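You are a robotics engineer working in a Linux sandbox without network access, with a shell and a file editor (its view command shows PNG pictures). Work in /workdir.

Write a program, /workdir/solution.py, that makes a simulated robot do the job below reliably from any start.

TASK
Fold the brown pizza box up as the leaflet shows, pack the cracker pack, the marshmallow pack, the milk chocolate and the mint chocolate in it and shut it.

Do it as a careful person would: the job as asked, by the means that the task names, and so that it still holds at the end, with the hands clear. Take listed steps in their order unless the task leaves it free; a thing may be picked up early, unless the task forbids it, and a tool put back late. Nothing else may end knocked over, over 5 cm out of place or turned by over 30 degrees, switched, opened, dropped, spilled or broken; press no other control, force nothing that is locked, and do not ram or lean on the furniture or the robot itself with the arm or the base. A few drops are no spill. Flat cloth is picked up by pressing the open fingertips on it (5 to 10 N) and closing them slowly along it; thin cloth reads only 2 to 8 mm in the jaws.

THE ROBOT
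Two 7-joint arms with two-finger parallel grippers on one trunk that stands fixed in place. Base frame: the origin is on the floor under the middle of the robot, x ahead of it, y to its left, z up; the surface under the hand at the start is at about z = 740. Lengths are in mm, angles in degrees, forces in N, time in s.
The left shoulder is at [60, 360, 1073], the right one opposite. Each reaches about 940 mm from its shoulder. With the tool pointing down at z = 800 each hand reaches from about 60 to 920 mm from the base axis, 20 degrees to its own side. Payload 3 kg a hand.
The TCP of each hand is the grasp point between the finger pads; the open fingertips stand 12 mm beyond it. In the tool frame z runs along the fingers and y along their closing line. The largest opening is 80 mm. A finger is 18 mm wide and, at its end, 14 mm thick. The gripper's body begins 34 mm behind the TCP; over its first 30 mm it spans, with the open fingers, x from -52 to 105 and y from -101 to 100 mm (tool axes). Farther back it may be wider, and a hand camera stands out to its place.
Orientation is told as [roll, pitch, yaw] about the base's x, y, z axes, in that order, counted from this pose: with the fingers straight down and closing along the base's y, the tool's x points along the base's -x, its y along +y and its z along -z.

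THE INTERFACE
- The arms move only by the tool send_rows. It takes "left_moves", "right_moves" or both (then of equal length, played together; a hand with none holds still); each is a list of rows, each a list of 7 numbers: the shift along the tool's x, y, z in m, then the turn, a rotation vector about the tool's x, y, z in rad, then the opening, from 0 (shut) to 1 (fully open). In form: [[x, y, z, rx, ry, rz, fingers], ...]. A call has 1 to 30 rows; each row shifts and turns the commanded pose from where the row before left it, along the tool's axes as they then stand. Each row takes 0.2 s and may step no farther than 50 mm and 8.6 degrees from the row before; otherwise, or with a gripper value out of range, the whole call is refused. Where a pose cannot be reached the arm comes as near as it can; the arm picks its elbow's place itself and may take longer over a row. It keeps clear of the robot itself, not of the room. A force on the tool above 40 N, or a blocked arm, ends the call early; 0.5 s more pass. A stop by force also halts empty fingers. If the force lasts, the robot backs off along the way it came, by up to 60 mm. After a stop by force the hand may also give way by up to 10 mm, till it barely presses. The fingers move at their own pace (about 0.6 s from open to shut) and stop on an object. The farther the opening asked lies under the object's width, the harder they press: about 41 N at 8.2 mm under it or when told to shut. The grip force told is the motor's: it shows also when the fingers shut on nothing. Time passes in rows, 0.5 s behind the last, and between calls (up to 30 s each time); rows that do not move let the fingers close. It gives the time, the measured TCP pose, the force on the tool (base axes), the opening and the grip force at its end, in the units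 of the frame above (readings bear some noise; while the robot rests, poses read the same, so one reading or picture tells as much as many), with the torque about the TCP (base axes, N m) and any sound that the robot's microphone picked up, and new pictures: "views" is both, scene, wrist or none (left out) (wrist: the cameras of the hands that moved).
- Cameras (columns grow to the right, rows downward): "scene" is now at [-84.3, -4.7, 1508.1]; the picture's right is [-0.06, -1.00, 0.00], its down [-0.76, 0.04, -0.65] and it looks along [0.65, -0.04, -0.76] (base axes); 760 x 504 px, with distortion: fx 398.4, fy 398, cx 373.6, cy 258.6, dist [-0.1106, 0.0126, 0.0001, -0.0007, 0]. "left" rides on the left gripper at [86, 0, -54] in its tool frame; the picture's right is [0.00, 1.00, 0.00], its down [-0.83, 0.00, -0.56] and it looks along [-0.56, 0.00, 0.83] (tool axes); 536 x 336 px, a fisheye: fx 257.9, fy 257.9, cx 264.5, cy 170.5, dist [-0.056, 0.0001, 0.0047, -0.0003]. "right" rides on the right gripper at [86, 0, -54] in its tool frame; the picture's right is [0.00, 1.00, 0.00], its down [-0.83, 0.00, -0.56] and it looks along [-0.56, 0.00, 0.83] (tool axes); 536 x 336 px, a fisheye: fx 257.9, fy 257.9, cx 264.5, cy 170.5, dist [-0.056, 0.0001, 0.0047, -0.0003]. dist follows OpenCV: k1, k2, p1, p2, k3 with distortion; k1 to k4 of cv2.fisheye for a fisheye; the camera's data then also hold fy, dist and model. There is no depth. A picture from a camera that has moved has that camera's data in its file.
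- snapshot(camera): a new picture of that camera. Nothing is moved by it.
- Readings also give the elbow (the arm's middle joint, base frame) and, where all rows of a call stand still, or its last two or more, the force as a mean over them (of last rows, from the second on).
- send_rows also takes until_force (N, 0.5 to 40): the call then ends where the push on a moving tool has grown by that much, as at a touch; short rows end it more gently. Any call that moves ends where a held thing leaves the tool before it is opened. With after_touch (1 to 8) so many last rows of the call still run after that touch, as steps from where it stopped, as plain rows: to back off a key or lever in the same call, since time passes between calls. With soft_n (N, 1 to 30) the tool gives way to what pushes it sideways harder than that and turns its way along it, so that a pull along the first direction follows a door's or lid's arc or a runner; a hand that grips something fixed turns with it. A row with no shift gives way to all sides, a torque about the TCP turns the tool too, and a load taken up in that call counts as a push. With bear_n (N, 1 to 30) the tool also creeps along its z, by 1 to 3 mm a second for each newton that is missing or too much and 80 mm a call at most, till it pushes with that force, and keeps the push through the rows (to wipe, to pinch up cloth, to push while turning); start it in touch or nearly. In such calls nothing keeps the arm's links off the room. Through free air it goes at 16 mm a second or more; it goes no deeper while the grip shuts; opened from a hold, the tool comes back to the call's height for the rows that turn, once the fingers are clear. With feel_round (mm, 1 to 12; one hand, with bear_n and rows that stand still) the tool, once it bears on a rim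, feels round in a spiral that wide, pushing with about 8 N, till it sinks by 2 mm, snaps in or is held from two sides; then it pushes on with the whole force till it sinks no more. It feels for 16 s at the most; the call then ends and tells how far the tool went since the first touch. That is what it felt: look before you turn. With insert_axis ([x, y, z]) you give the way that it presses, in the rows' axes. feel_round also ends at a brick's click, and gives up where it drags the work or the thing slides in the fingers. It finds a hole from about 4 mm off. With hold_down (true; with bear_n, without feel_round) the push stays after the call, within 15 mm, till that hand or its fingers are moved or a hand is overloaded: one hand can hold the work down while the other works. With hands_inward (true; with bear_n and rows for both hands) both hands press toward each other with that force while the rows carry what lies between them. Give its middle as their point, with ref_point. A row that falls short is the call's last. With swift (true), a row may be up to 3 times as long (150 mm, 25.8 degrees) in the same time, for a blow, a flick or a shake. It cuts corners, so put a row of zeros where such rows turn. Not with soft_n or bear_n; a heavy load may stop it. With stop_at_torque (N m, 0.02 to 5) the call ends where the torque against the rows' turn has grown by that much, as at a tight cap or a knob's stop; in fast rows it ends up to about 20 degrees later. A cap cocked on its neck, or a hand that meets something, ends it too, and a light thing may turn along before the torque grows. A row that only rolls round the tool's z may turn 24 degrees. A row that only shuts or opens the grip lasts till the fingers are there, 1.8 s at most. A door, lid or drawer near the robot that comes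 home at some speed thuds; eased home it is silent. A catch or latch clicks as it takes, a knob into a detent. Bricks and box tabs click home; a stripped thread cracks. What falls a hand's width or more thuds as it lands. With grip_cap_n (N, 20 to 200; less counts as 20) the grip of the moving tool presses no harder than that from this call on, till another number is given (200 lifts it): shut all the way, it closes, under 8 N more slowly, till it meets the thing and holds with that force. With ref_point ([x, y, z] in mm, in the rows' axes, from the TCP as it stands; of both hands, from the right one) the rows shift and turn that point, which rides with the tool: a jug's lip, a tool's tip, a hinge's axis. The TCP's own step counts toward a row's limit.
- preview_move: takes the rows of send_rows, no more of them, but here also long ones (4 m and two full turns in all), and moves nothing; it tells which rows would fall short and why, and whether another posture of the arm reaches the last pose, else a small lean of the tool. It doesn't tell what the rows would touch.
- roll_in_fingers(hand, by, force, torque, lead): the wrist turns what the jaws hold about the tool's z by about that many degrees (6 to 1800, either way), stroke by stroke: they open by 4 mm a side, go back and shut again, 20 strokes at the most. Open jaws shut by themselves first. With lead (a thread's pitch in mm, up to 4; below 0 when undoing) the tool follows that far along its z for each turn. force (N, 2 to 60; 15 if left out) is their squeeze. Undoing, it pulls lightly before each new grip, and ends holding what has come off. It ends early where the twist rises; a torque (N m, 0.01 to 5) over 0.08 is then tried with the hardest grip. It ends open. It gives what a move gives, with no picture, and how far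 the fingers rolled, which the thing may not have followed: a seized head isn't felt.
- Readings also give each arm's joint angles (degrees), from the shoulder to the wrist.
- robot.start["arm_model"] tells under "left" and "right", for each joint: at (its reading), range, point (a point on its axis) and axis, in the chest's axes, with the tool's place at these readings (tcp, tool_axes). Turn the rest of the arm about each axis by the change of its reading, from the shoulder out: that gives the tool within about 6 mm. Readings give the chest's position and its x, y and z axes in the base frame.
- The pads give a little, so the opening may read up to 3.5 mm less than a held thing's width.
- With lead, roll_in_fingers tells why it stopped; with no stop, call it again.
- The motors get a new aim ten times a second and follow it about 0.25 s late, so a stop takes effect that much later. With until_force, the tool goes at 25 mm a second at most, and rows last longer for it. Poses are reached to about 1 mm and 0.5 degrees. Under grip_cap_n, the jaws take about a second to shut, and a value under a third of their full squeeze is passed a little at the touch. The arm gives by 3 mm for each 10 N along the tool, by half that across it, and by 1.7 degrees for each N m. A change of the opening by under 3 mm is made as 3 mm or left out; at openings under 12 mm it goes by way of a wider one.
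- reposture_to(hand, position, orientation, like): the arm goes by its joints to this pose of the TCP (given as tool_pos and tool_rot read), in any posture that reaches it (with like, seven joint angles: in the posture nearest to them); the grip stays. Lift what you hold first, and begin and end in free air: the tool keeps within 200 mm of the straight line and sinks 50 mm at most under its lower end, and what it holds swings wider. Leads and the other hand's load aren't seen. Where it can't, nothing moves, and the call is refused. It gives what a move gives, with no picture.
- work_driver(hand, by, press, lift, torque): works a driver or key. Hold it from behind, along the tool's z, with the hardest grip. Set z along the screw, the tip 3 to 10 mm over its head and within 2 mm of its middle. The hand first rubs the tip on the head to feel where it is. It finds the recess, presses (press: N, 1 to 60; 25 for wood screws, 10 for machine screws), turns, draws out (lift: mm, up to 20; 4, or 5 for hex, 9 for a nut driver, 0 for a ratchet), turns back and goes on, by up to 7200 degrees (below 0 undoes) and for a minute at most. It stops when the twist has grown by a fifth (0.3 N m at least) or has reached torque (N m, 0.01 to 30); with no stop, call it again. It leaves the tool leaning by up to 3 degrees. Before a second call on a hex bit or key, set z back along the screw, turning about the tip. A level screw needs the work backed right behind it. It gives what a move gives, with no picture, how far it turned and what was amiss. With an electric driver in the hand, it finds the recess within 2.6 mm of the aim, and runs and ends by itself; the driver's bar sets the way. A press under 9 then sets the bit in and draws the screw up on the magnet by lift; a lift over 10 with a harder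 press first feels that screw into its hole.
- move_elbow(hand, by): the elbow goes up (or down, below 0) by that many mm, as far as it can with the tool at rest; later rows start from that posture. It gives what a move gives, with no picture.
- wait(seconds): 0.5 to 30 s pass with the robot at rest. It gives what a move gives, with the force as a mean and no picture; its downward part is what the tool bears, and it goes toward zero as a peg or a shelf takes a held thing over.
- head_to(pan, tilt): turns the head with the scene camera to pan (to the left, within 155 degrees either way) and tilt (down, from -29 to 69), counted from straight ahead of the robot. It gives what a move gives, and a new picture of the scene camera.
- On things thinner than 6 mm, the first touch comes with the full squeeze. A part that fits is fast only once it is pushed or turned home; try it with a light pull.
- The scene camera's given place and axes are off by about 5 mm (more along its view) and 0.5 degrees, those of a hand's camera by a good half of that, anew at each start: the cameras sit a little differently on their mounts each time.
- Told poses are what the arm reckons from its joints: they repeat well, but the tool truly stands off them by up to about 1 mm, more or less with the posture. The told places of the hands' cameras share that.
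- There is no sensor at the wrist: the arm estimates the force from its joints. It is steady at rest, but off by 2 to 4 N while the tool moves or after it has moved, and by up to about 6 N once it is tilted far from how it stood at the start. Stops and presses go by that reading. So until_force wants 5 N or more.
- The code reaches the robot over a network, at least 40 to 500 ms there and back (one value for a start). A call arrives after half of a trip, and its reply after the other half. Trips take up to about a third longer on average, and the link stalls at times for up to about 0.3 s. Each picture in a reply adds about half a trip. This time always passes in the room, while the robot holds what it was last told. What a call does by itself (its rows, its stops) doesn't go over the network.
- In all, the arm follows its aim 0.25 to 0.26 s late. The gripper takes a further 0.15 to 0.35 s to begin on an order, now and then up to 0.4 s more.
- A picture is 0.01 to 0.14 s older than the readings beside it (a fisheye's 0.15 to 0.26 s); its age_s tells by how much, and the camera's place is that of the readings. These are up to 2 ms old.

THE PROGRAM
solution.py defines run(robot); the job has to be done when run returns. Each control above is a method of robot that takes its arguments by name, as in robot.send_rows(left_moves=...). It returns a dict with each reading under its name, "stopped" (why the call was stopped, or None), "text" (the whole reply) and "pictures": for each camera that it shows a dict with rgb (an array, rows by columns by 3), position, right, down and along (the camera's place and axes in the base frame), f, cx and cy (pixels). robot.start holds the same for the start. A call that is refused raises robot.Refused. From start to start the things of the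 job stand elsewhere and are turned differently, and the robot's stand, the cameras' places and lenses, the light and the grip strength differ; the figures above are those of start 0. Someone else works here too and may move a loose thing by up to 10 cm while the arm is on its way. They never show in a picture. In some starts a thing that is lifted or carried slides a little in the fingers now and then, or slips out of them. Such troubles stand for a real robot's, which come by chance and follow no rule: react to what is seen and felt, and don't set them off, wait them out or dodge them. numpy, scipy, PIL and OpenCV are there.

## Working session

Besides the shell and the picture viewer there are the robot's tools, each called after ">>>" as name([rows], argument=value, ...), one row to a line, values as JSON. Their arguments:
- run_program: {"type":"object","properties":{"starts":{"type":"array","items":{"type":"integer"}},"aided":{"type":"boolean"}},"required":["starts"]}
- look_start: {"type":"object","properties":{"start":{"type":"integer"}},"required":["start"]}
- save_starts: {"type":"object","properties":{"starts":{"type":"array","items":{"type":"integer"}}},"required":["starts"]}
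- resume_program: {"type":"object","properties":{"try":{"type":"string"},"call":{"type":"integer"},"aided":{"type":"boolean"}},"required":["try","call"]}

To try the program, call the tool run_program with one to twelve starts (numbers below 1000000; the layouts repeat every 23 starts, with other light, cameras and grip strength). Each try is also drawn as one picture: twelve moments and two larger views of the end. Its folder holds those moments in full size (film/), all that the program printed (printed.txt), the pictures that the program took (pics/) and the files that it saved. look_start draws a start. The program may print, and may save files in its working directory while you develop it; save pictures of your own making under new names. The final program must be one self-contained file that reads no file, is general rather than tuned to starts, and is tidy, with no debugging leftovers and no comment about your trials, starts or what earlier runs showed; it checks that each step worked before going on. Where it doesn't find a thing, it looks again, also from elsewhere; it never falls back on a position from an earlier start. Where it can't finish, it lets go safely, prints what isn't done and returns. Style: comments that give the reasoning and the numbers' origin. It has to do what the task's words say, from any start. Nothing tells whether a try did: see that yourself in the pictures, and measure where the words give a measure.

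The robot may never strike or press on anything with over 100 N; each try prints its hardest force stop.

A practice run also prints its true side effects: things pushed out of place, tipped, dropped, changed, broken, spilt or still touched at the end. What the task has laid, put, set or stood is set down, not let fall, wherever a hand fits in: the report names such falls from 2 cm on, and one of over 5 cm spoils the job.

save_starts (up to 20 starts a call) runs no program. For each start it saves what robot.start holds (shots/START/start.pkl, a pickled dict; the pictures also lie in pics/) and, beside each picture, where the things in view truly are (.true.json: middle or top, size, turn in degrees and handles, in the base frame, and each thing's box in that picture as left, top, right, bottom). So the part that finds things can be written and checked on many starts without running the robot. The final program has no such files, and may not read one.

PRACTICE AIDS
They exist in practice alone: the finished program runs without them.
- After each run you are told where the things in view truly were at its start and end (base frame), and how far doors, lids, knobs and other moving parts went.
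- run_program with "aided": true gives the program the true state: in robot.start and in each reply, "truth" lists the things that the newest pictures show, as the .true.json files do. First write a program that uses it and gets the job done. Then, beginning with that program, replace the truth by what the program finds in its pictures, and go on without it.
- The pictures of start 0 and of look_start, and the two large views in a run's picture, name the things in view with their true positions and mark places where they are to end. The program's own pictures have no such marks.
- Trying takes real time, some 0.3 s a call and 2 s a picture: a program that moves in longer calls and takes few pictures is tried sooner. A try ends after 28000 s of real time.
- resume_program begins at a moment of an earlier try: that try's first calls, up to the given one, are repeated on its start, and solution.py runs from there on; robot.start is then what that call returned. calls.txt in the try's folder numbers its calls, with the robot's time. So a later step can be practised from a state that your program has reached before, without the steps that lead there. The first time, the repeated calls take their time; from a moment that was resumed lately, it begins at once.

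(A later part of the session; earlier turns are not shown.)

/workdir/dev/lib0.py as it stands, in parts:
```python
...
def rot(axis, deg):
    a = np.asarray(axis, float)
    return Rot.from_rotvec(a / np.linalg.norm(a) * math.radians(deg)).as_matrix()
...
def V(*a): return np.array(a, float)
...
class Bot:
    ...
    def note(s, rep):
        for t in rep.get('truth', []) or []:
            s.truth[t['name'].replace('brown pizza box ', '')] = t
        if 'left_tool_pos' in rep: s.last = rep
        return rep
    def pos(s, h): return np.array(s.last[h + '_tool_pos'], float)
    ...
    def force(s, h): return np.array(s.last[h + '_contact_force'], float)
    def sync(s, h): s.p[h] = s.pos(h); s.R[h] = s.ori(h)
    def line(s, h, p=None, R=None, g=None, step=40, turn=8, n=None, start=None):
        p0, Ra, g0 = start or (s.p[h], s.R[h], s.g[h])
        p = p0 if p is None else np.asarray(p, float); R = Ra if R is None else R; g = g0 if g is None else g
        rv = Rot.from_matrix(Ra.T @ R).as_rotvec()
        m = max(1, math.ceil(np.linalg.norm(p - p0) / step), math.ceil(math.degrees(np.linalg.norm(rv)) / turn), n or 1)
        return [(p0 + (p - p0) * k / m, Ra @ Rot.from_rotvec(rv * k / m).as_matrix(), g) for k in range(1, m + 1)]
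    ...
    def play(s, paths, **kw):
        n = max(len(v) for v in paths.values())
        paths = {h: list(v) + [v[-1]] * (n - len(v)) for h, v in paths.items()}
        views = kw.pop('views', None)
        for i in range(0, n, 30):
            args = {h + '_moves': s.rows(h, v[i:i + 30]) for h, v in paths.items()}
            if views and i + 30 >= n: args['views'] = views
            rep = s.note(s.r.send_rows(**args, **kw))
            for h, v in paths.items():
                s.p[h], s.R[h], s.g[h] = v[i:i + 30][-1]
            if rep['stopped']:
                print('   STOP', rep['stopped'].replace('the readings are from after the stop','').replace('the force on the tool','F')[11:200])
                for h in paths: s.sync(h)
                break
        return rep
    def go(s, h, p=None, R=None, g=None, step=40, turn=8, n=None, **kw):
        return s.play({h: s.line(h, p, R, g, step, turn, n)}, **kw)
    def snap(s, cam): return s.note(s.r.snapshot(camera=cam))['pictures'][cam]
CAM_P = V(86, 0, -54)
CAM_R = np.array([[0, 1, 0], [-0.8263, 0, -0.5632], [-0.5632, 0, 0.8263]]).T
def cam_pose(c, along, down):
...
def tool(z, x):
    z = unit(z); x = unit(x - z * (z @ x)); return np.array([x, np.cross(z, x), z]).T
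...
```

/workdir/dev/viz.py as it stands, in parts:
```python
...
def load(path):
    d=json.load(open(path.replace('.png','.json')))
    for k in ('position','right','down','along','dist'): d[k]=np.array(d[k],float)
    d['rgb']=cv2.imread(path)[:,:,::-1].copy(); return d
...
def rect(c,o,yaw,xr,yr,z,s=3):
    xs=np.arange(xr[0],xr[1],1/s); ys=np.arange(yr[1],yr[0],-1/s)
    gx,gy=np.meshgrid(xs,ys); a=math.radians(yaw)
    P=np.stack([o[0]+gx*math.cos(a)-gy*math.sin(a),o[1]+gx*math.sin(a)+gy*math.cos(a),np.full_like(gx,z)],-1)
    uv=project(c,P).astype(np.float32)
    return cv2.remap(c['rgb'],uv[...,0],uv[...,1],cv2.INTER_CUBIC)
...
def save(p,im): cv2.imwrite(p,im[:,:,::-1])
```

```bash
cd /workdir; cat runs/015*/printed.txt | cut -c1-200 | head -14; python3 dev/mont.py last 'pics/*left.png' 3 0.8 -5 -4 -3 -2 -1
```

```text
80 [-7.6 -0.2 10.6] [ 5.9 -2.   9.8]    T 18 {'right side': 79.3, 'left side': 81.1} ([448.0, -141.0, 741.0], -92.0, 0)
back [-1.7 -1.1  0.8] [-0.8  0.6 -0.6]    T 22 {'left side': 39.0, 'right side': 38.1} ([448.0, -141.0, 741.0], -92.0, 0)
95 [-5.1 -0.2 -0.3] [ 3.8 -1.4  0.4]    T 27 {'left side': 93.4, 'right side': 95.1} ([448.0, -142.0, 742.0], -92.0, 0)
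back [-0.1  0.4 -0.3] [ 0.2 -0.4 -1.7]    T 30 {'right side': 47.0, 'left side': 46.2} ([448.0, -142.0, 741.0], -92.0, 0)
95 [-6.6 -0.2  0.3] [ 5.6  0.2 -1.1]    T 34 {'left side': 92.8, 'right side': 94.9} ([448.0, -142.0, 742.0], -93.0, 0)
back [0.1 1.1 1.8] [-0.1 -1.2 -0.9]    T 36 {'left side': 48.7, 'right side': 49.7} ([448.0, -142.0, 741.0], -93.0, 0)
95 [-5.9  0.5  0.8] [ 4.2  0.4 -1.3]    T 40 {'left side': 93.5, 'right side': 95.9} ([449.0, -142.0, 742.0], -93.0, 0)
hold [-5.5  0.1  0.8] [ 3.8  0.2 -1.3]    T 71 {'left side': 93.6, 'right side': 96.4} ([449.0, -142.0, 742.0], -93.0, 0)
hold [-4.9  0.3  1. ] [ 3.6 -0.1 -1.2]    T 102 {'left side': 93.6, 'right side': 96.5} ([449.0, -142.0, 742.0], -93.0, 0)
back [-1.   0.5  1.3] [-0.   0.1 -1. ]    T 104 {'left side': 54.4, 'right side': 56.2} ([449.0, -142.0, 741.0], -93.0, 0)
155 [-14.5  -6.1  15.5] [14.3 -5.  18.7]    T 111 {'left side': 142.1, 'right side': 143.1, 'right back ear': -11.0, 'left back ear': -9.1, 'left front ear': -9.0, 'right front ear': -10.9} ([450.0, -
back [-1.1 -0.6  1. ] [ 0.  -0.3  0.7]    T 115 {'right side': 76.5, 'left side': 75.5, 'right back ear': -3.3, 'left back ear': -0.9, 'left front ear': -0.9, 'right front ear': -3.1} ([449.0, -142.0,
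   STOP row 24 (left hand): F passed its limit at 41 N (); the commanded pose is now the measured one
178 [-4.9 -1.8  6.7] [6.7 2.1 5.3]    T 121 {'left side': 141.6, 'right side': 144.3, 'right back ear': -16.1, 'left back ear': -11.0, 'left front ear': -10.8, 'right front ear': -15.8} ([452.0, -143.
15 files
```

View /workdir/runs/015_start17/film.png

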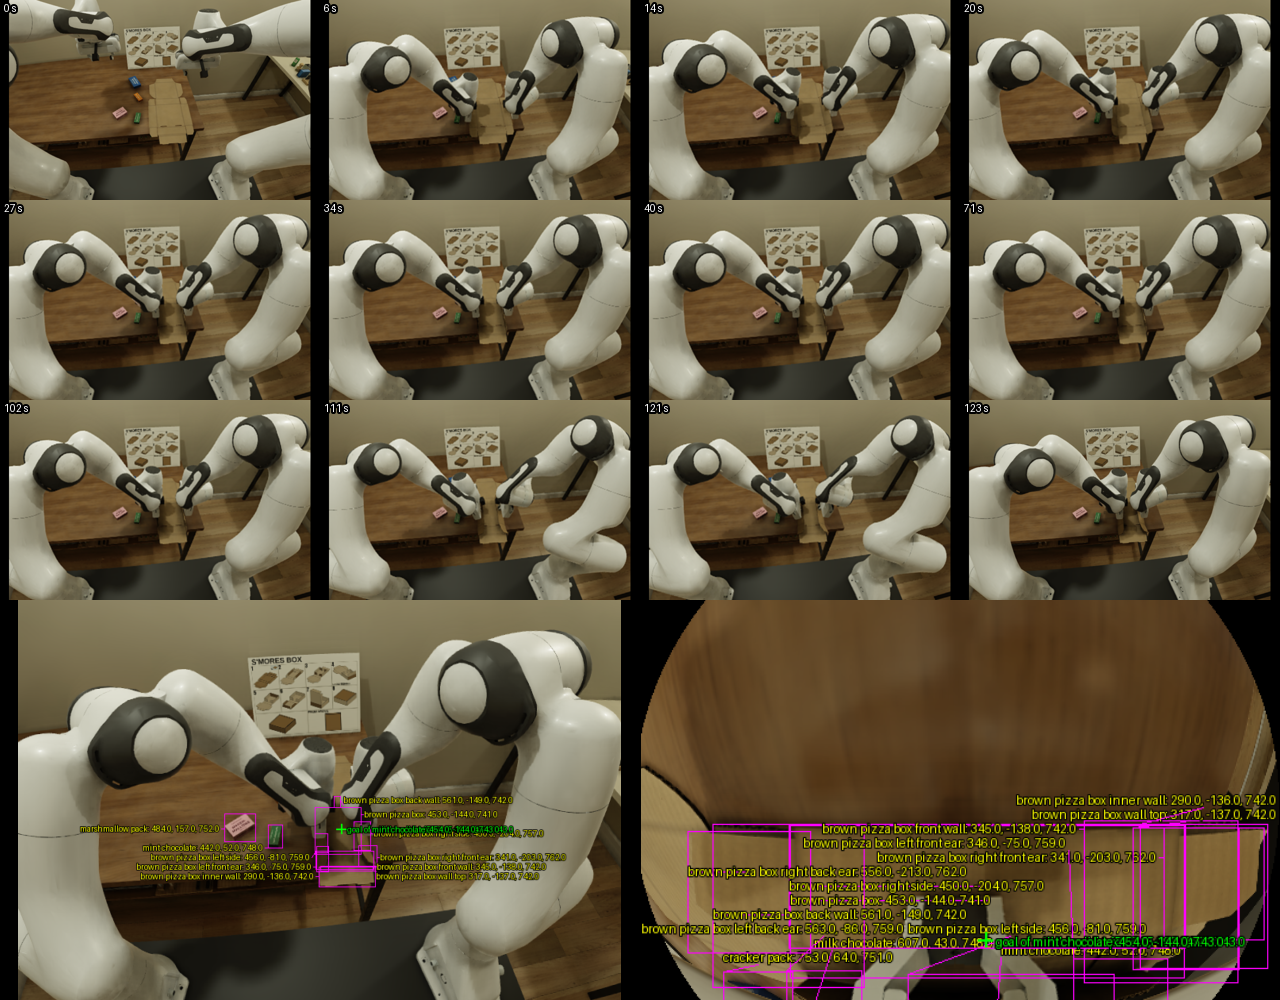

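```bash
cd /workdir
cat > dev/lib1.py <<'EOF'
HH = ('left', 'right'); SIDE = {'left': -1, 'right': 1}; OTHER = {'left': 'right', 'right': 'left'}
sn = lambda t: math.sin(math.radians(t)); cs = lambda t: math.cos(math.radians(t))
class Job:
    def __init__(s, robot):
        s.b = Bot(robot); s.r = robot; s.c = None
    def locate(s, *cams):
        b = s.b
        if cams:
            b.truth = {}
            for c in cams: b.snap(c)
        t = b.truth
        piv = {'front wall': (0, -84), 'back wall': (0, 84), 'left side': (-79, 2), 'right side': (79, 2)}
        if abs(t.get('back wall', {}).get('now', 9)) < 3:
            piv['lid'] = (0, 133)
            if abs(t.get('lid', {}).get('now', 9)) < 3: piv.update({'lid flap': (0, 292)})
        if abs(t.get('front wall', {}).get('now', 9)) < 3: piv.update({'wall top': (0, -132), 'inner wall': (0, -139)})
        P = [(complex(*v), complex(*t[k]['pivot'][:2])) for k, v in piv.items() if k in t]
        if len(P) < 2: print('   cannot locate'); return
        a, q = np.array(P).T; r = np.sum((q - q.mean()) * np.conj(a - a.mean())); r /= abs(r); o = q.mean() - r * a.mean()
        s.c = V(o.real, o.imag, 740); s.yaw = np.degrees(np.angle(r)); s.B = rot(Z, s.yaw)
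    def pose(s, tip, z, x, g=0):
        """tip: middle of the fingertips' end; z, x tool axes; all in the box frame"""
        R = tool(z, x); return s.c + s.B @ (np.asarray(tip, float) - 12 * R[:, 2]), s.B @ R, g / 80
    def corner(s, pt, n, beta, g=0, flip=False):
        """finger corner at pt, pushing along -n; hand leans toward n by beta; camera toward n"""
        f = -Z * cs(beta) - n * sn(beta); e = n * cs(beta) - Z * sn(beta)
        return s.pose(pt + e * 9, f, -e if flip else e, g)
    def to(s, goals, step=40, turn=8, n=None, **kw):
        b = s.b; m = max(len(b.line(h, *p, step=step, turn=turn, n=n)) for h, p in goals.items())
        return b.play({h: b.line(h, *p, n=m, step=999, turn=999) for h, p in goals.items()}, **kw)
    def path(s, paths, **kw):
        b = s.b; st = {h: (b.p[h], b.R[h], b.g[h]) for h in paths}; out = {h: [] for h in paths}
        for k in range(len(next(iter(paths.values())))):
            m = max(len(b.line(h, *paths[h][k], start=st[h])) for h in paths)
            for h in paths:
                out[h] += b.line(h, *paths[h][k], start=st[h], n=m); st[h] = paths[h][k]
        return b.play(out, **kw)
    def wait(s, t): s.b.note(s.r.wait(seconds=t))
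    def rep(s, tag, *cams):
        b = s.b; b.truth = {}
        for c in cams: b.snap(c)
        sh = lambda k: ''.join(w[0] for w in k.split()).upper() if k != 'lid' else 'LID'
        out = ' '.join(f"{sh(k)}={v['now']:.0f}" for k, v in sorted(b.truth.items()) if 'now' in v and abs(v['now']) > 1.5)
        bx = b.truth.get('brown pizza box')
        d = bx and (np.round(s.B.T @ (V(*bx['centre']) - s.c - V(0, 0, 1.5))).astype(int).tolist(), round(bx['yaw'] - s.yaw), bx['tilt'])
        print(f"{tag} t{b.last['time_s']:.0f}", *[np.round(s.B.T @ b.force(h)).astype(int).tolist() for h in HH], out, d or '')
    def sides(s):
        sc = lambda h, x, z, beta: s.corner(V(SIDE[h] * x, 25, z), X * SIDE[h], beta)
        both = lambda *a, **k: s.to({h: sc(h, *a) for h in HH}, **k)
        seq = lambda L: s.path({h: [sc(h, *a) for a in L] for h in HH})
        G = -6
        both(131, 60, G); both(131, 8, G); both(130, 0.6, G, step=1.5)
        both(124.5, 0.6, G, step=0.7); both(124.5, 7, G, step=1.5); both(122, 8, G, step=1)
        def edge(t, dx, dz): return 79 + 47.5 * cs(t) + 1.5 * sn(t) - dx, 1.5 + 47.5 * sn(t) - 1.5 * cs(t) - dz
        seq([(79 + 41 * cs(t), 1 + 41 * sn(t), G) for t in np.arange(10, 41, 2)] + [(*edge(t, 5, 3.5), G) for t in np.arange(42, 61, 3)])
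        seq([(*edge(t, -2, 3.5), 0) for t in np.arange(56, 25, -6)]); both(135, 20, 0, step=6)
        def face(t, r=36): return 79 + r * cs(t) + 1.5 * sn(t), 1.5 + r * sn(t) - 1.5 * cs(t)
        def at(t): return (*(edge(t, 0, 11.5) if t < 90 else face(t, 36)), min(20, max(0, (t - 90) * 0.4)))
        both(130, at(26)[1], 0, step=6)
        seq([at(t) for t in np.arange(26, 143, 4)]); s.wait(5); s.rep('sides', 'left')
        seq([at(t) for t in np.arange(140, 58, -8)]); both(125, 90, 0); s.rep('rest', 'left')
    def hold_lid(s, h, press=4.5):
        k = SIDE[h]; lean = 35
        f = -Z * cs(lean) - X * k * sn(lean); e = -X * k * cs(lean) + Z * sn(lean)
        at = lambda z: s.pose(V(k * 45, 212, z) + e * 9, f, e, 80)
        s.path({h: [s.pose(V(k * 130, 120, 120), -Z, -Y, 80), at(100), at(15)]}); s.to({h: at(3 - press)}, step=3)
        return at
    def ear(s, h, end, g=10):
        k = SIDE[h]
        def at(a, z=18, r=38):
            return s.pose(V(k * (85 - r * sn(a) + 32), end * (81 + r * cs(a)), z), -Z, -Y, 50)
        s.path({h: [at(-40, 80), at(-40)]})
        s.path({h: [at(a) for a in range(-30, 91, 10)]}); s.rep('ear90', h)
        s.path({h: [at(a) for a in range(100, 141, 10)]}); s.rep('ear140', h)
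        pin = lambda z, g: s.pose(V(k * 77, end * 51, z), -Z, -Y, g)
        s.to({h: pin(18, g)}, n=6); s.to({h: pin(18, g)}, n=4); s.rep(f"pinch {s.b.last[h + '_opening']} {s.b.last[h + '_grip_force']}", h)
        s.path({h: [at(a) for a in range(140, 59, -16)] + [at(60, 85)]}); s.rep('rest', h)
EOF
cat > dev/e9.py <<'EOF'
def run(robot):
    j = Job(robot); j.locate(); print(j.c, j.yaw)
    j.sides()
    for h in ('right', 'left'):
        o = OTHER[h]
        j.to({h: j.pose(V(SIDE[h] * 160, -110, 100), -Z, -Y, 50)})
        at = j.hold_lid(o); j.rep('hold'); print(j.b.last[o + '_joint angles'])
        j.ear(h, -1, 10); j.ear(h, 1, 13)
        j.path({o: [at(100), j.pose(V(SIDE[o] * 160, 120, 120), -Z, -Y, 80)]})
    j.rep('end', 'scene')
EOF
cat dev/lib0.py dev/lib1.py dev/e9.py > solution.py
```

```text
(no output)
```

>>> run_program(starts=[17], aided=true)

```text
start 17: the program ran to its end; ended at 112 s after 65 calls; force stops 0; side effects: none; picture: runs/016_start17/film.png
truly, at the start (base frame, mm): brown pizza box middle [447.0, -141.0, 741.0], turned -92.0 degrees; cracker pack middle [753.0, 64.0, 751.0], turned 23.0 degrees; brown pizza box inside top [449.0, -141.0, 743.0], turned -92.0 degrees; marshmallow pack middle [484.0, 157.0, 752.0], turned -56.0 degrees; milk chocolate middle [607.0, 43.0, 748.0], turned -151.0 degrees; mint chocolate middle [442.0, 52.0, 748.0], turned -12.0 degrees; brown pizza box right side middle [443.0, -244.0, 741.0], turned to 0.0 degrees (shut 90.0, open 0.0); brown pizza box right back ear middle [550.0, -248.0, 741.0], turned to 0.0 degrees (shut 90.0, open 0.0); brown pizza box back wall middle [555.0, -145.0, 741.0], turned to -0.0 degrees (shut 90.0, open 0.0); brown pizza box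 right front ear middle [333.0, -239.0, 741.0], turned to -0.0 degrees (shut 90.0, open 0.0); brown pizza box front wall middle [339.0, -136.0, 741.0], turned to -0.0 degrees (shut 90.0, open 0.0); brown pizza box right lid wing middle [657.0, -243.0, 741.0], turned to 0.0 degrees (shut 90.0, open 0.0); brown pizza box wall top middle [311.0, -135.0, 741.0], turned to -0.0 degrees (shut 90.0, open 0.0); brown pizza box left side middle [451.0, -38.0, 741.0], turned to 0.0 degrees (shut 90.0, open 0.0); brown pizza box lid middle [658.0, -150.0, 741.0], turned to 0.0 degrees (shut 90.0, open 0.0); brown pizza box inner wall middle [285.0, -134.0, 741.0], turned to -0.0 degrees (shut 90.0, open 0.0)
truly, at the end (base frame, mm): brown pizza box middle [466.0, -119.0, 742.0], turned -97.0 degrees; cracker pack middle [753.0, 64.0, 751.0], turned 23.0 degrees; brown pizza box inside top [467.0, -119.0, 743.0], turned -97.0 degrees; marshmallow pack middle [484.0, 157.0, 752.0], turned -56.0 degrees; milk chocolate middle [607.0, 43.0, 748.0], turned -151.0 degrees; mint chocolate middle [442.0, 52.0, 748.0], turned -12.0 degrees; brown pizza box left back ear middle [583.0, -50.0, 765.0], turned to -1.3 degrees (shut 90.0, open 0.0); brown pizza box left side middle [476.0, -36.0, 765.0], turned to 80.6 degrees (shut 90.0, open 0.0); brown pizza box back wall middle [573.0, -133.0, 742.0], turned to -0.2 degrees (shut 90.0, open 0.0); brown pizza box right back ear middle [562.0, -214.0, 765.0], turned to 1.3 degrees (shut 90.0, open 0.0); brown pizza box left lid wing middle [690.0, -54.0, 742.0], turned to 0.3 degrees (shut 90.0, open 0.0); brown pizza box lid middle [675.0, -146.0, 741.0], turned to 0.2 degrees (shut 90.0, open 0.0); brown pizza box right lid wing middle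 [666.0, -238.0, 742.0], turned to 0.3 degrees (shut 90.0, open 0.0); brown pizza box right side middle [455.0, -201.0, 765.0], turned to 81.4 degrees (shut 90.0, open 0.0); brown pizza box left front ear middle [367.0, -22.0, 765.0], turned to -0.9 degrees (shut 90.0, open 0.0); brown pizza box front wall middle [358.0, -105.0, 742.0], turned to 0.1 degrees (shut 90.0, open 0.0)
truly, parts that move: brown pizza box right side turns from 90 (shut) to 0 (open) degrees: 0 at the start, 0 to 139.8 on the way, 81.4 at the end; brown pizza box right back ear turns from 90 (shut) to 0 (open) degrees: 0 at the start, -7.7 to 5.8 on the way, 1.3 at the end; brown pizza box back wall turns from 90 (shut) to 0 (open) degrees: -0 at the start, -1 to 1.3 on the way, -0.2 at the end; brown pizza box right front ear turns from 90 (shut) to 0 (open) degrees: -0 at the start, -7.4 to 27.5 on the way, 10.5 at the end; brown pizza box front wall turns from 90 (shut) to 0 (open) degrees: -0 at the start, -5.9 to 0.1 on the way, 0.1 at the end; brown pizza box right lid wing turns from 90 (shut) to 0 (open) degrees: 0 at the start, 0 to 0.3 on the way, 0.3 at the end; brown pizza box wall top turns from 90 (shut) to 0 (open) degrees: -0 at the start, -0 to 3.3 on the way, 0.4 at the end; brown pizza box left side turns from 90 (shut) to 0 (open) degrees: 0 at the start, 0 to 138.7 on the way, 80.6 at the end
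[ 446.3 -140.6  740. ] -92.3421510088095
sides t32 [-7, -1, 5] [4, -1, 4] LBE=-6 LFE=-6 LS=139 RBE=-8 RFE=-7 RS=140 ([1, 1, 0], 0, 0)
rest t35 [-2, 0, 1] [1, 0, 0] LS=81 RS=81 ([1, 1, 0], -1, 0)
hold t47 [-3, -4, 10] [-1, 0, -1]  
[25.4, 59.1, 12.3, 80.6, 42.1, 30.5, 82.8]
ear90 t52 [-2, 4, 9] [3, -10, 7] FW=-6 RFE=28 RS=104 WT=3 ([-23, 24, 2], -6, 1)
ear140 t53 [-3, 5, 8] [2, -9, 4] FW=-2 RFE=15 RS=104 ([-19, 39, 0], -3, 1)
pinch 8.8 0.1 t57 [-2, 5, 7] [2, -5, 0] FW=-2 RFE=11 RS=105 ([-16, 40, 0], -2, 0)
rest t59 [-3, 2, 8] [1, 1, -1] RFE=11 RS=81 ([-25, 37, 0], -5, 0)
ear90 t65 [-4, -2, 9] [1, 2, 0] LS=77 RFE=11 RS=105 ([-49, 33, 0], -12, 0)
ear140 t66 [-4, -3, 10] [-1, -1, 0] LS=77 RFE=11 RS=83 ([-49, 33, 0], -12, 0)
pinch 13.4 0.2 t70 [-3, -3, 10] [1, -1, -1] LS=77 RFE=11 RS=81 ([-49, 33, 0], -12, 0)
rest t72 [-3, -1, 9] [1, 0, -2] LS=77 RFE=11 RS=81 ([-49, 34, 0], -12, 0)
hold t83 [-1, 0, 0] [3, -1, 10]  
[-133.7, -53.0, 138.2, 106.3, 88.4, 63.1, 43.6]
ear90 t88 [-2, 0, 1] [3, -1, 10] RFE=11 ([-50, 32, 0], -12, 0)
ear140 t90 [-2, -1, 1] [3, -1, 10] LS=77 RFE=10 ([-50, 32, 0], -12, 0)
pinch 10.3 0.1 t93 [-1, -1, 1] [3, -1, 10] LS=77 RFE=10 ([-50, 32, 0], -12, 0)
rest t95 [-1, 1, 0] [2, -1, 10] RFE=10 ([-50, 32, 0], -12, 0)
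ear90 t101 [-5, 3, 2] [3, -2, 10] LS=113 RS=81 ([-39, 25, 0], -9, 0)
ear140 t102 [-2, 1, 1] [2, -3, 10] LS=85 RBE=3 RS=81 ([-36, 24, 0], -8, 0)
pinch 15.4 6.5 t106 [-8, -4, 3] [6, 5, 8] LS=123 RBE=6 RS=90 ([-20, 21, 0], -5, 0)
rest t108 [-1, 0, -1] [5, 3, 9] LS=81 RBE=6 RS=90 ([-20, 21, 0], -5, 0)
end t112 [0, -1, 0] [1, 0, 0] LS=81 RS=81 ([-22, 19, 0], -5, 0)
```

```bash
cd /workdir; python3 dev/mont.py last 'pics/*right.png' 3 0.9 1:7
```

```text
9 files
```

View /tmp/a.png

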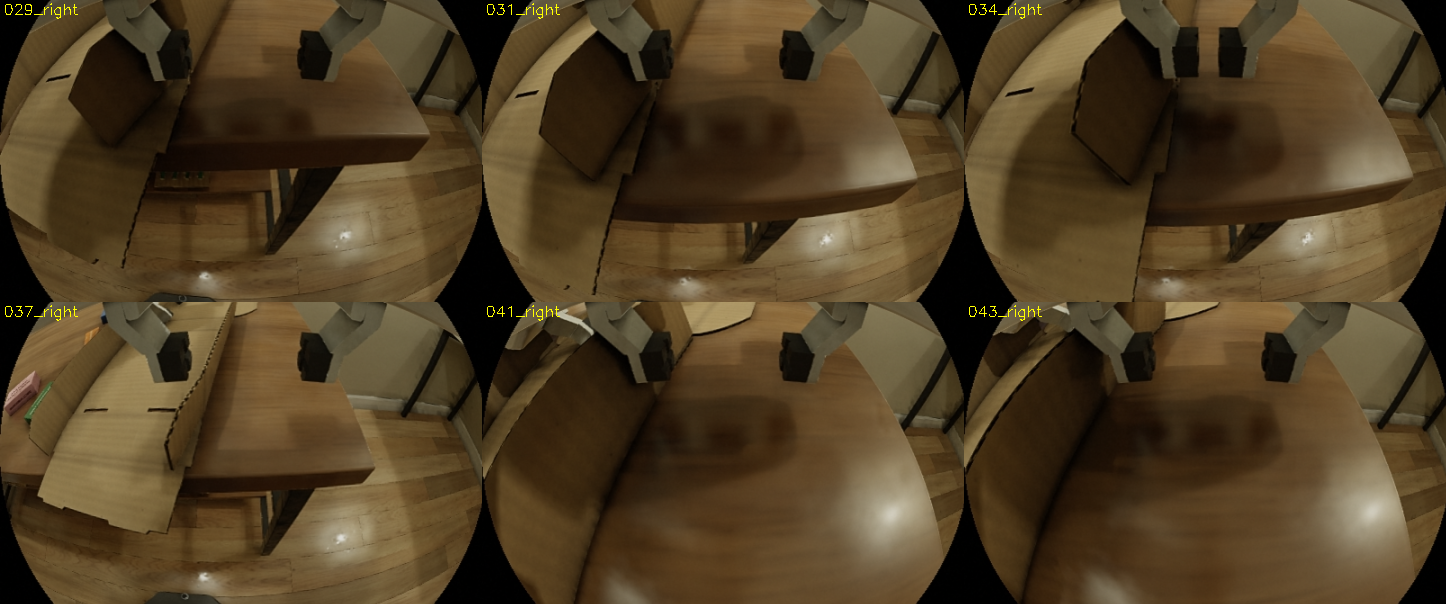

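```bash
cd /workdir
python3 - <<'EOF'
s=open('/workdir/dev/lib1.py').read()
i=s.index('    def hold_lid')
s=s[:i]+'''    def ears(s, ends):
        def at(h, a, g, z=31, r=42):
            k, e = SIDE[h], ends[h]; d = V(-k * sn(a), e * cs(a), 0)
            return s.pose(V(k * 79, e * 81, z) + r * d, -Z, -d, g)
        both = lambda *a, **k: s.to({h: at(h, *a) for h in HH}, **k)
        both(0, 34, 80); both(0, 34, 31, step=12); both(0, 0, n=2)
        print('  grip', [(s.b.last[h + '_opening'], s.b.last[h + '_grip_force']) for h in HH])
        for h in HH:
            s.path({h: [at(h, a, 0) for a in np.linspace(0, 148, 20)[1:]]}); s.rep('ear', h)
        s.wait(3)
        s.path({h: [at(h, a, 0) for a in np.linspace(148, 100, 7)[1:]] for h in HH})
        both(100, 26, n=2); both(100, 26, 85); s.rep('rest', 'left', 'right')
    def hold(s, h, x, y, force=22):
        at = lambda z: s.pose(V(x, y, z), -Z, X * SIDE[h], 80)
        s.path({h: [at(90), at(12)]}); s.to({h: at(3)}, step=4)
        s.to({h: at(3)}, n=8, bear_n=force, hold_down=True)
        return at
    def chain(s, h):
        sc = lambda y, z, beta: s.corner(V(0, -y, z), -Y, beta)
        G = -6
        s.path({h: [sc(192, 90, G), sc(192, 8, G)]}); s.to({h: sc(190, 0.6, G)}, step=1.5)
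        s.to({h: sc(180, 0.6, G)}, step=0.7); s.rep('touch')
        s.to({h: sc(180, 16, G)}, step=2); s.rep('lift', h)
        for t0, t1 in ((10, 20), (20, 30), (30, 45), (45, 60)):
            s.path({h: [sc(84 + 95 * cs(t), 1 + 95 * sn(t), G) for t in np.arange(t0, t1 + 1, 2.5)]}); s.rep(t1, h)
'''
open('/workdir/dev/lib1.py','w').write(s)
EOF
cat > dev/e9.py <<'EOF'
def run(robot):
    j = Job(robot); j.locate(); print(j.c, j.yaw)
    j.sides()
    j.ears({'right': -1, 'left': 1}); j.ears({'right': 1, 'left': -1})
    j.to({h: j.pose(V(SIDE[h] * 200, 0, 150), -Z, X * SIDE[h], 50) for h in HH})
    j.locate('left', 'right', 'scene'); j.rep('all', 'scene')
    j.hold('left', 0, 180); j.rep('hold')
    j.chain('right')
EOF
cat dev/lib0.py dev/lib1.py dev/e9.py > solution.py
```

```text
(no output)
```

>>> run_program(starts=[17], aided=true)

```text
start 17: the program ran to its end; ended at 108 s after 63 calls; force stops 3, the hardest at 49 N; side effects: smores back is still touched; smores lid is still touched; smores inner is still touched; picture: runs/017_start17/film.png
truly, at the start (base frame, mm): brown pizza box middle [447.0, -141.0, 741.0], turned -92.0 degrees; cracker pack middle [753.0, 64.0, 751.0], turned 23.0 degrees; brown pizza box inside top [449.0, -141.0, 743.0], turned -92.0 degrees; marshmallow pack middle [484.0, 157.0, 752.0], turned -56.0 degrees; milk chocolate middle [607.0, 43.0, 748.0], turned -151.0 degrees; mint chocolate middle [442.0, 52.0, 748.0], turned -12.0 degrees; brown pizza box right side middle [443.0, -244.0, 741.0], turned to 0.0 degrees (shut 90.0, open 0.0); brown pizza box right back ear middle [550.0, -248.0, 741.0], turned to 0.0 degrees (shut 90.0, open 0.0); brown pizza box back wall middle [555.0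, -145.0, 741.0], turned to -0.0 degrees (shut 90.0, open 0.0); brown pizza box right front ear middle [333.0, -239.0, 741.0], turned to -0.0 degrees (shut 90.0, open 0.0); brown pizza box front wall middle [339.0, -136.0, 741.0], turned to -0.0 degrees (shut 90.0, open 0.0); brown pizza box right lid wing middle [657.0, -243.0, 741.0], turned to 0.0 degrees (shut 90.0, open 0.0); brown pizza box wall top middle [311.0, -135.0, 741.0], turned to -0.0 degrees (shut 90.0, open 0.0); brown pizza box left side middle [451.0, -38.0, 741.0], turned to 0.0 degrees (shut 90.0, open 0.0); brown pizza box lid middle [658.0, -150.0, 741.0], turned to 0.0 degrees (shut 90.0, open 0.0); brown pizza box inner wall middle [285.0, -134.0, 741.0], turned to -0.0 degrees (shut 90.0, open 0.0)
truly, at the end (base frame, mm): brown pizza box middle [445.0, -161.0, 753.0], turned -84.0 degrees; cracker pack middle [753.0, 64.0, 751.0], turned 23.0 degrees; brown pizza box inside top [447.0, -161.0, 754.0], turned -84.0 degrees; marshmallow pack middle [484.0, 157.0, 752.0], turned -56.0 degrees; milk chocolate middle [607.0, 43.0, 748.0], turned -151.0 degrees; mint chocolate middle [442.0, 52.0, 748.0], turned -12.0 degrees; brown pizza box inner wall middle [314.0, -175.0, 800.0], turned to 12.8 degrees (shut 90.0, open 0.0); brown pizza box lid middle [654.0, -138.0, 741.0], turned to 2.4 degrees (shut 90.0, open 0.0); brown pizza box wall top middle [314.0, -175.0, 773.0], turned to 69.4 degrees (shut 90.0, open 0.0); brown pizza box front wall middle [338.0, -173.0, 766.0], turned to 2.2 degrees (shut 90.0, open 0.0); brown pizza box back wall middle [552.0, -149.0, 742.0], turned to 4.0 degrees (shut 90.0, open 0.0); brown pizza box right front ear middle [373.0, -231.0, 796.0], turned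 to 84.3 degrees (shut 90.0, open 0.0); brown pizza box left front ear middle [329.0, -84.0, 787.0], turned to -0.7 degrees (shut 90.0, open 0.0); brown pizza box left lid wing middle [647.0, -45.0, 742.0], turned to 0.6 degrees (shut 90.0, open 0.0); brown pizza box right lid wing middle [668.0, -230.0, 742.0], turned to 0.5 degrees (shut 90.0, open 0.0); brown pizza box right back ear middle [564.0, -237.0, 763.0], turned to -0.7 degrees (shut 90.0, open 0.0)
truly, parts that move: brown pizza box right side turns from 90 (shut) to 0 (open) degrees: 0 at the start, 0 to 139.4 on the way, 65 at the end; brown pizza box right back ear turns from 90 (shut) to 0 (open) degrees: 0 at the start, -6.9 to 0 on the way, -0.7 at the end; brown pizza box back wall turns from 90 (shut) to 0 (open) degrees: -0 at the start, -0.9 to 4 on the way, 4 at the end; brown pizza box right front ear turns from 90 (shut) to 0 (open) degrees: -0 at the start, -6.7 to 148.3 on the way, 84.3 at the end; brown pizza box front wall turns from 90 (shut) to 0 (open) degrees: -0 at the start, -0.7 to 2.2 on the way, 2.2 at the end; brown pizza box right lid wing turns from 90 (shut) to 0 (open) degrees: 0 at the start, 0 to 0.5 on the way, 0.5 at the end; brown pizza box wall top turns from 90 (shut) to 0 (open) degrees: -0 at the start, -0.2 to 69.4 on the way, 69.4 at the end; brown pizza box left side turns from 90 (shut) to 0 (open) degrees: 0 at the start, 0 to 139.5 on the way, 65 at the end
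[ 446.3 -140.6  740. ] -92.3421510088095
sides t32 [-6, -1, 7] [5, 0, 4] LBE=-7 LFE=-7 LS=140 RBE=-7 RFE=-7 RS=139 ([0, 1, 0], 0, 0)
rest t35 [-2, 0, 1] [1, 0, 0] LS=81 RS=81 ([0, 1, 0], 0, 0)
  grip [(2.4, 22.6), (2.4, 21.8)]
ear t46 [-2, 1, 0] [1, -1, 0] LBE=148 LS=90 RS=90 ([0, -1, 0], 0, 0)
ear t50 [-4, 3, -1] [3, -3, 2] LBE=148 LS=90 RFE=148 RS=90 ([0, 0, 0], 0, 0)
rest t59 [-2, 1, 1] [1, 0, -1] LBE=87 LS=81 RFE=85 RS=80 ([0, 0, 0], -1, 0)
  grip [(0.0, 15.3), (0.0, 14.7)]
   STOP row 10 (left hand): F passed its limit at 49 N () (hand on the other arm); the commanded pose is now the measured one
ear t67 [-1, -1, 1] [0, -1, 0] LBE=87 LS=74 RFE=84 RS=74 ([0, 0, 0], -1, 0)
ear t72 [-2, 0, 0] [0, 0, -1] LBE=87 LS=74 RFE=84 RS=63 ([20, -2, 0], 4, 0)
   STOP row 4 (left hand): F passed its limit at 40 N (); the commanded pose is now the measured one
rest t81 [-1, -1, 0] [0, 0, -1] LBE=87 LS=65 RFE=84 RS=65 ([19, -6, 0], 8, 0)
all t83 [-2, 1, 1] [1, 0, -1] LBE=87 LS=65 RFE=84 RS=65 ([0, 1, 0], 0, 0)
   STOP row 9 (left hand): F passed its limit at 43 N (); the commanded pose is now the measured one
hold t89 [-7, -4, 22] [1, -1, -2]  
touch t98 [-2, 8, 20] [-1, -18, 1]  
lift t100 [-2, 8, 22] [0, -10, 1] FW=2 IW=6 LBE=87 WT=7 ([3, 6, 0], 0, 0)
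20 t102 [-2, 8, 22] [0, -6, 0] FW=2 IW=14 LBE=87 WT=21 ([3, 6, 0], 0, 0)
30 t103 [-2, 8, 22] [1, -5, -1] BW=2 FW=2 IW=13 RFE=84 WT=32 ([3, 6, 2], 0, 2)
45 t105 [-2, 7, 22] [3, -5, 0] BW=4 FW=2 IW=13 RFE=84 WT=49 ([3, 6, 6], 0, 4)
60 t108 [-2, 7, 22] [0, -5, 0] BW=4 FW=2 IW=13 LID=2 RFE=84 WT=69 ([3, 6, 12], 0, 6)
```

```bash
cd /workdir; sed -n 28,50p runs/017*/calls.txt | cut -c1-150; ls runs/017*/film; python3 dev/mont.py last 'film/*' 3 0.6 5:9
```

```text
28 58.9 s snapshot
29 59.0 s snapshot
30 61.7 s send_rows
31 63.2 s send_rows
32 64.8 s send_rows
33 67.4 s send_rows
34 67.5 s snapshot
35 71.9 s send_rows
36 72.0 s snapshot
37 75.6 s wait
38 76.9 s send_rows
39 80.1 s send_rows
40 80.8 s send_rows
41 80.9 s snapshot
42 81.0 s snapshot
43 82.9 s send_rows
44 83.0 s snapshot
45 83.1 s snapshot
46 83.2 s snapshot
47 83.3 s snapshot
48 85.8 s send_rows
49 86.8 s send_rows
50 88.9 s send_rows
00_0s.png
01_16s.png
02_26s.png
03_39s.png
04_54s.png
05_62s.png
06_76s.png
07_81s.png
08_83s.png
09_94s.png
10_100s.png
11_108s.png
12 files
```

View /tmp/a.png

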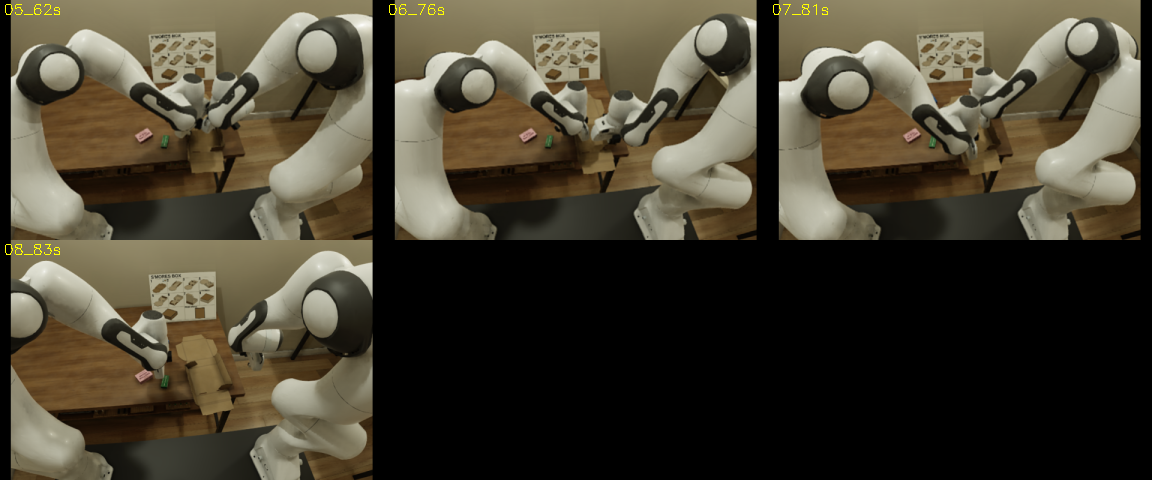

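```bash
cd /workdir
cat > dev/top.py <<'EOF'
import sys; sys.path.insert(0,'/workdir/dev')
from viz import *
ims=[]
for n in map(int,sys.argv[1:]):
    c=load(f'/workdir/shots/{n}/pics/000_scene.png')
    s=0.36
    im=rect(c,(0,0),-90,(-450,600),(200,1200),740,s).copy()
    for x in range(300,1200,100):
        for y in range(-500,401,100): cv2.drawMarker(im,(int((-y+450)*s),int((1200-x)*s)),(0,255,255) if (y or x!=500) else (255,0,0),0,3 if (y or x!=500) else 9)
    cv2.putText(im,str(n),(3,14),0,0.5,(255,255,0)); ims.append(im)
while len(ims)%4: ims.append(ims[0]*0)
save('/tmp/a.png',np.vstack([np.hstack(ims[i:i+4]) for i in range(0,len(ims),4)]))
EOF
python3 dev/top.py 0 1 2 3 4 5 6 7 8 9 10 11; cp /tmp/a.png /tmp/b.png; python3 dev/top.py 12 13 14 15 16 17 18 19 20 21 22
```

```text
(no output)
```

View /tmp/b.png

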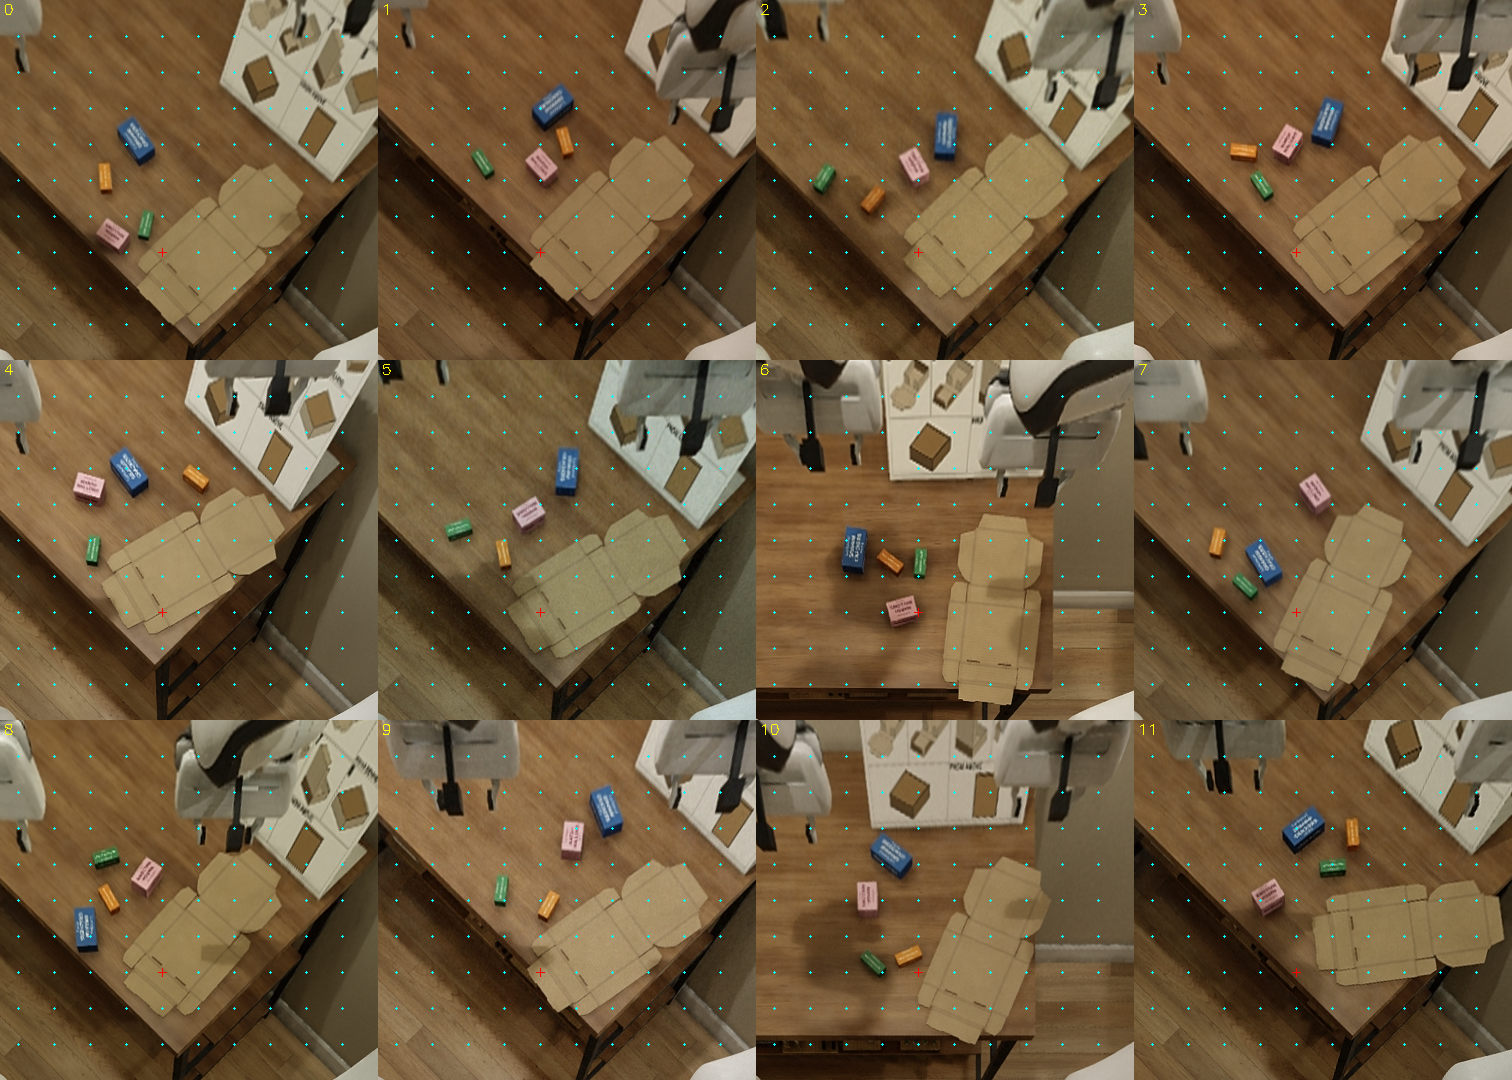

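View /tmp/a.png

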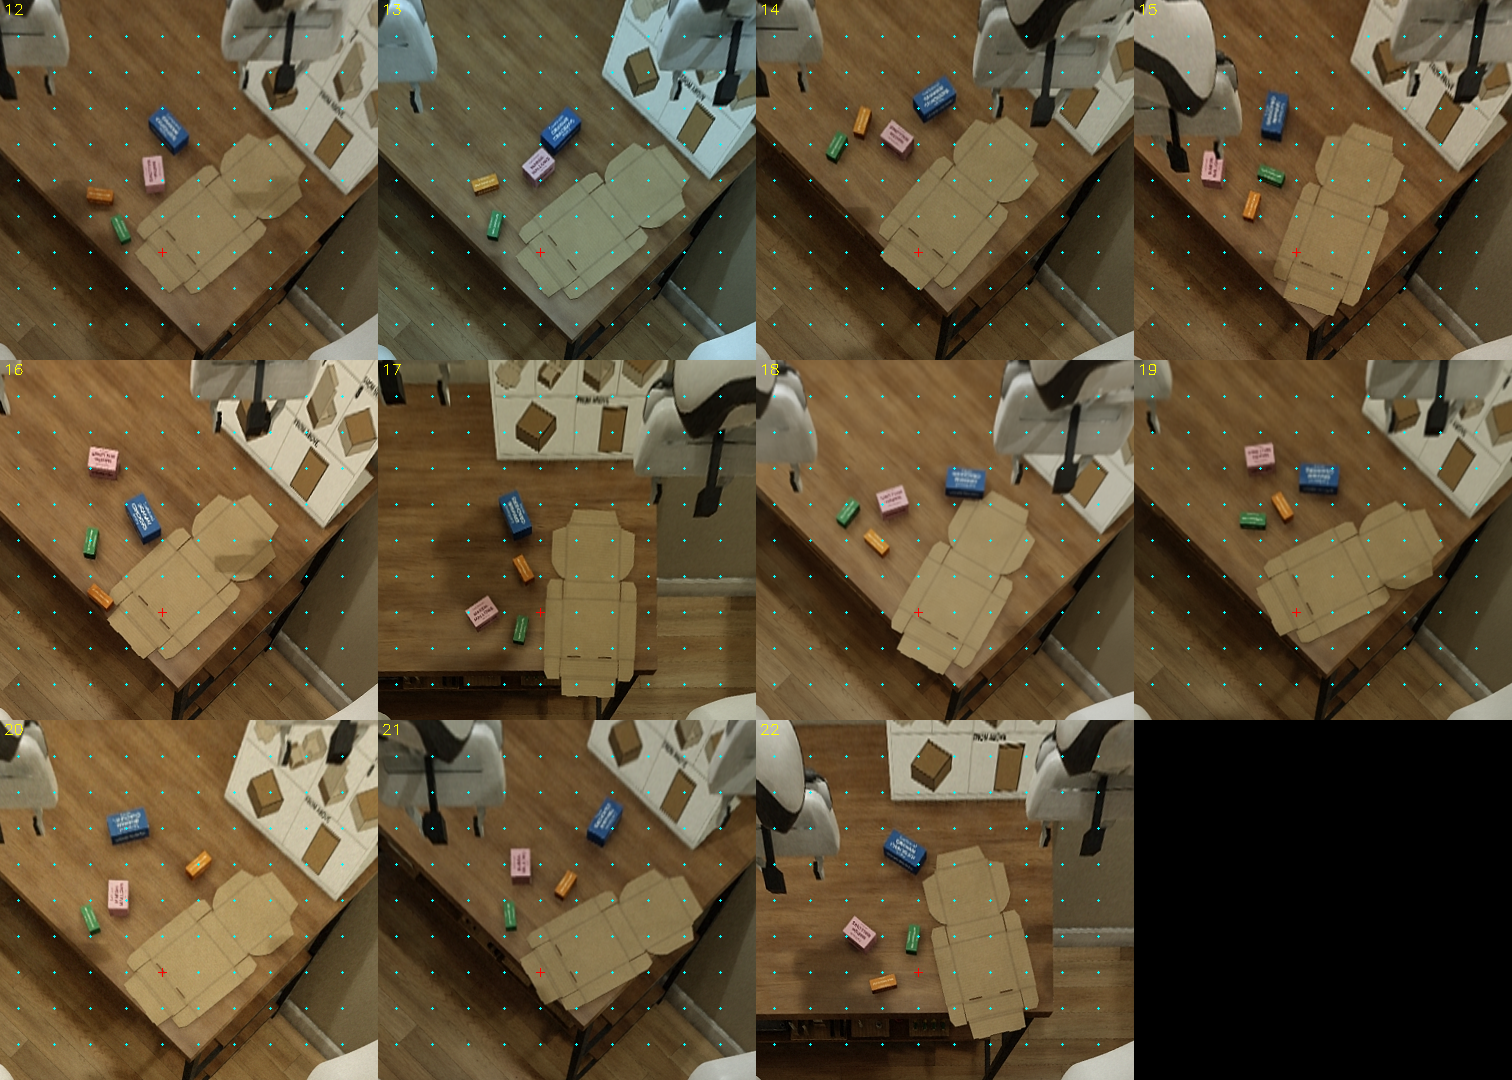

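```bash
cd /workdir; python3 - <<'EOF'
s=open('dev/lib0.py').read()
s=s.replace("""                for h in paths: s.sync(h)
                break
""","""                for h in paths: s.sync(h)
                break
            off = max(np.linalg.norm(s.pos(h) - s.p[h]) for h in paths)
            if 'short' in rep['text'] or 'now the measured' in rep['text'] or off > 14:
                print('   SHORT', round(off), [l[:230] for l in rep['text'].split('\\n') if 'short' in l or 'measured' in l])
                for h in paths: s.sync(h)
""")
open('dev/lib0.py','w').write(s)
s=open('dev/lib1.py').read()
s=s.replace("both(0, 34, 80); both(0, 34, 31, step=12)","""s.to({h: s.pose(V(SIDE[h] * 175, ends[h] * 123, 85), -Z, -Y * ends[h], 34) for h in HH})
        both(0, 34, 80); both(0, 34, 31, step=12)""")
s=s.replace("both(100, 26, 85); s.rep('rest', 'left', 'right')","both(100, 26, 85); s.rep('rest', 'left', 'right')\n        s.to({h: s.pose(V(SIDE[h] * 175, ends[h] * 75, 90), -Z, X * SIDE[h], 34) for h in HH})")
s=s.replace("""; s.rep('ear', h)""","").replace("""        print('  grip', [(s.b.last[h + '_opening'], s.b.last[h + '_grip_force']) for h in HH])\n""","")
open('dev/lib1.py','w').write(s)
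EOF
cat > dev/e9.py <<'EOF'
def run(robot):
    j = Job(robot); j.locate(); print(j.c, j.yaw)
    j.sides()
    j.ears({'right': -1, 'left': 1}); j.ears({'right': 1, 'left': -1})
    j.locate('left', 'right', 'scene'); j.rep('all', 'scene')
    j.hold('left', 0, 205, 26); j.rep('hold')
    j.chain('right')
EOF
cat dev/lib0.py dev/lib1.py dev/e9.py > solution.py
```

```text
(no output)
```

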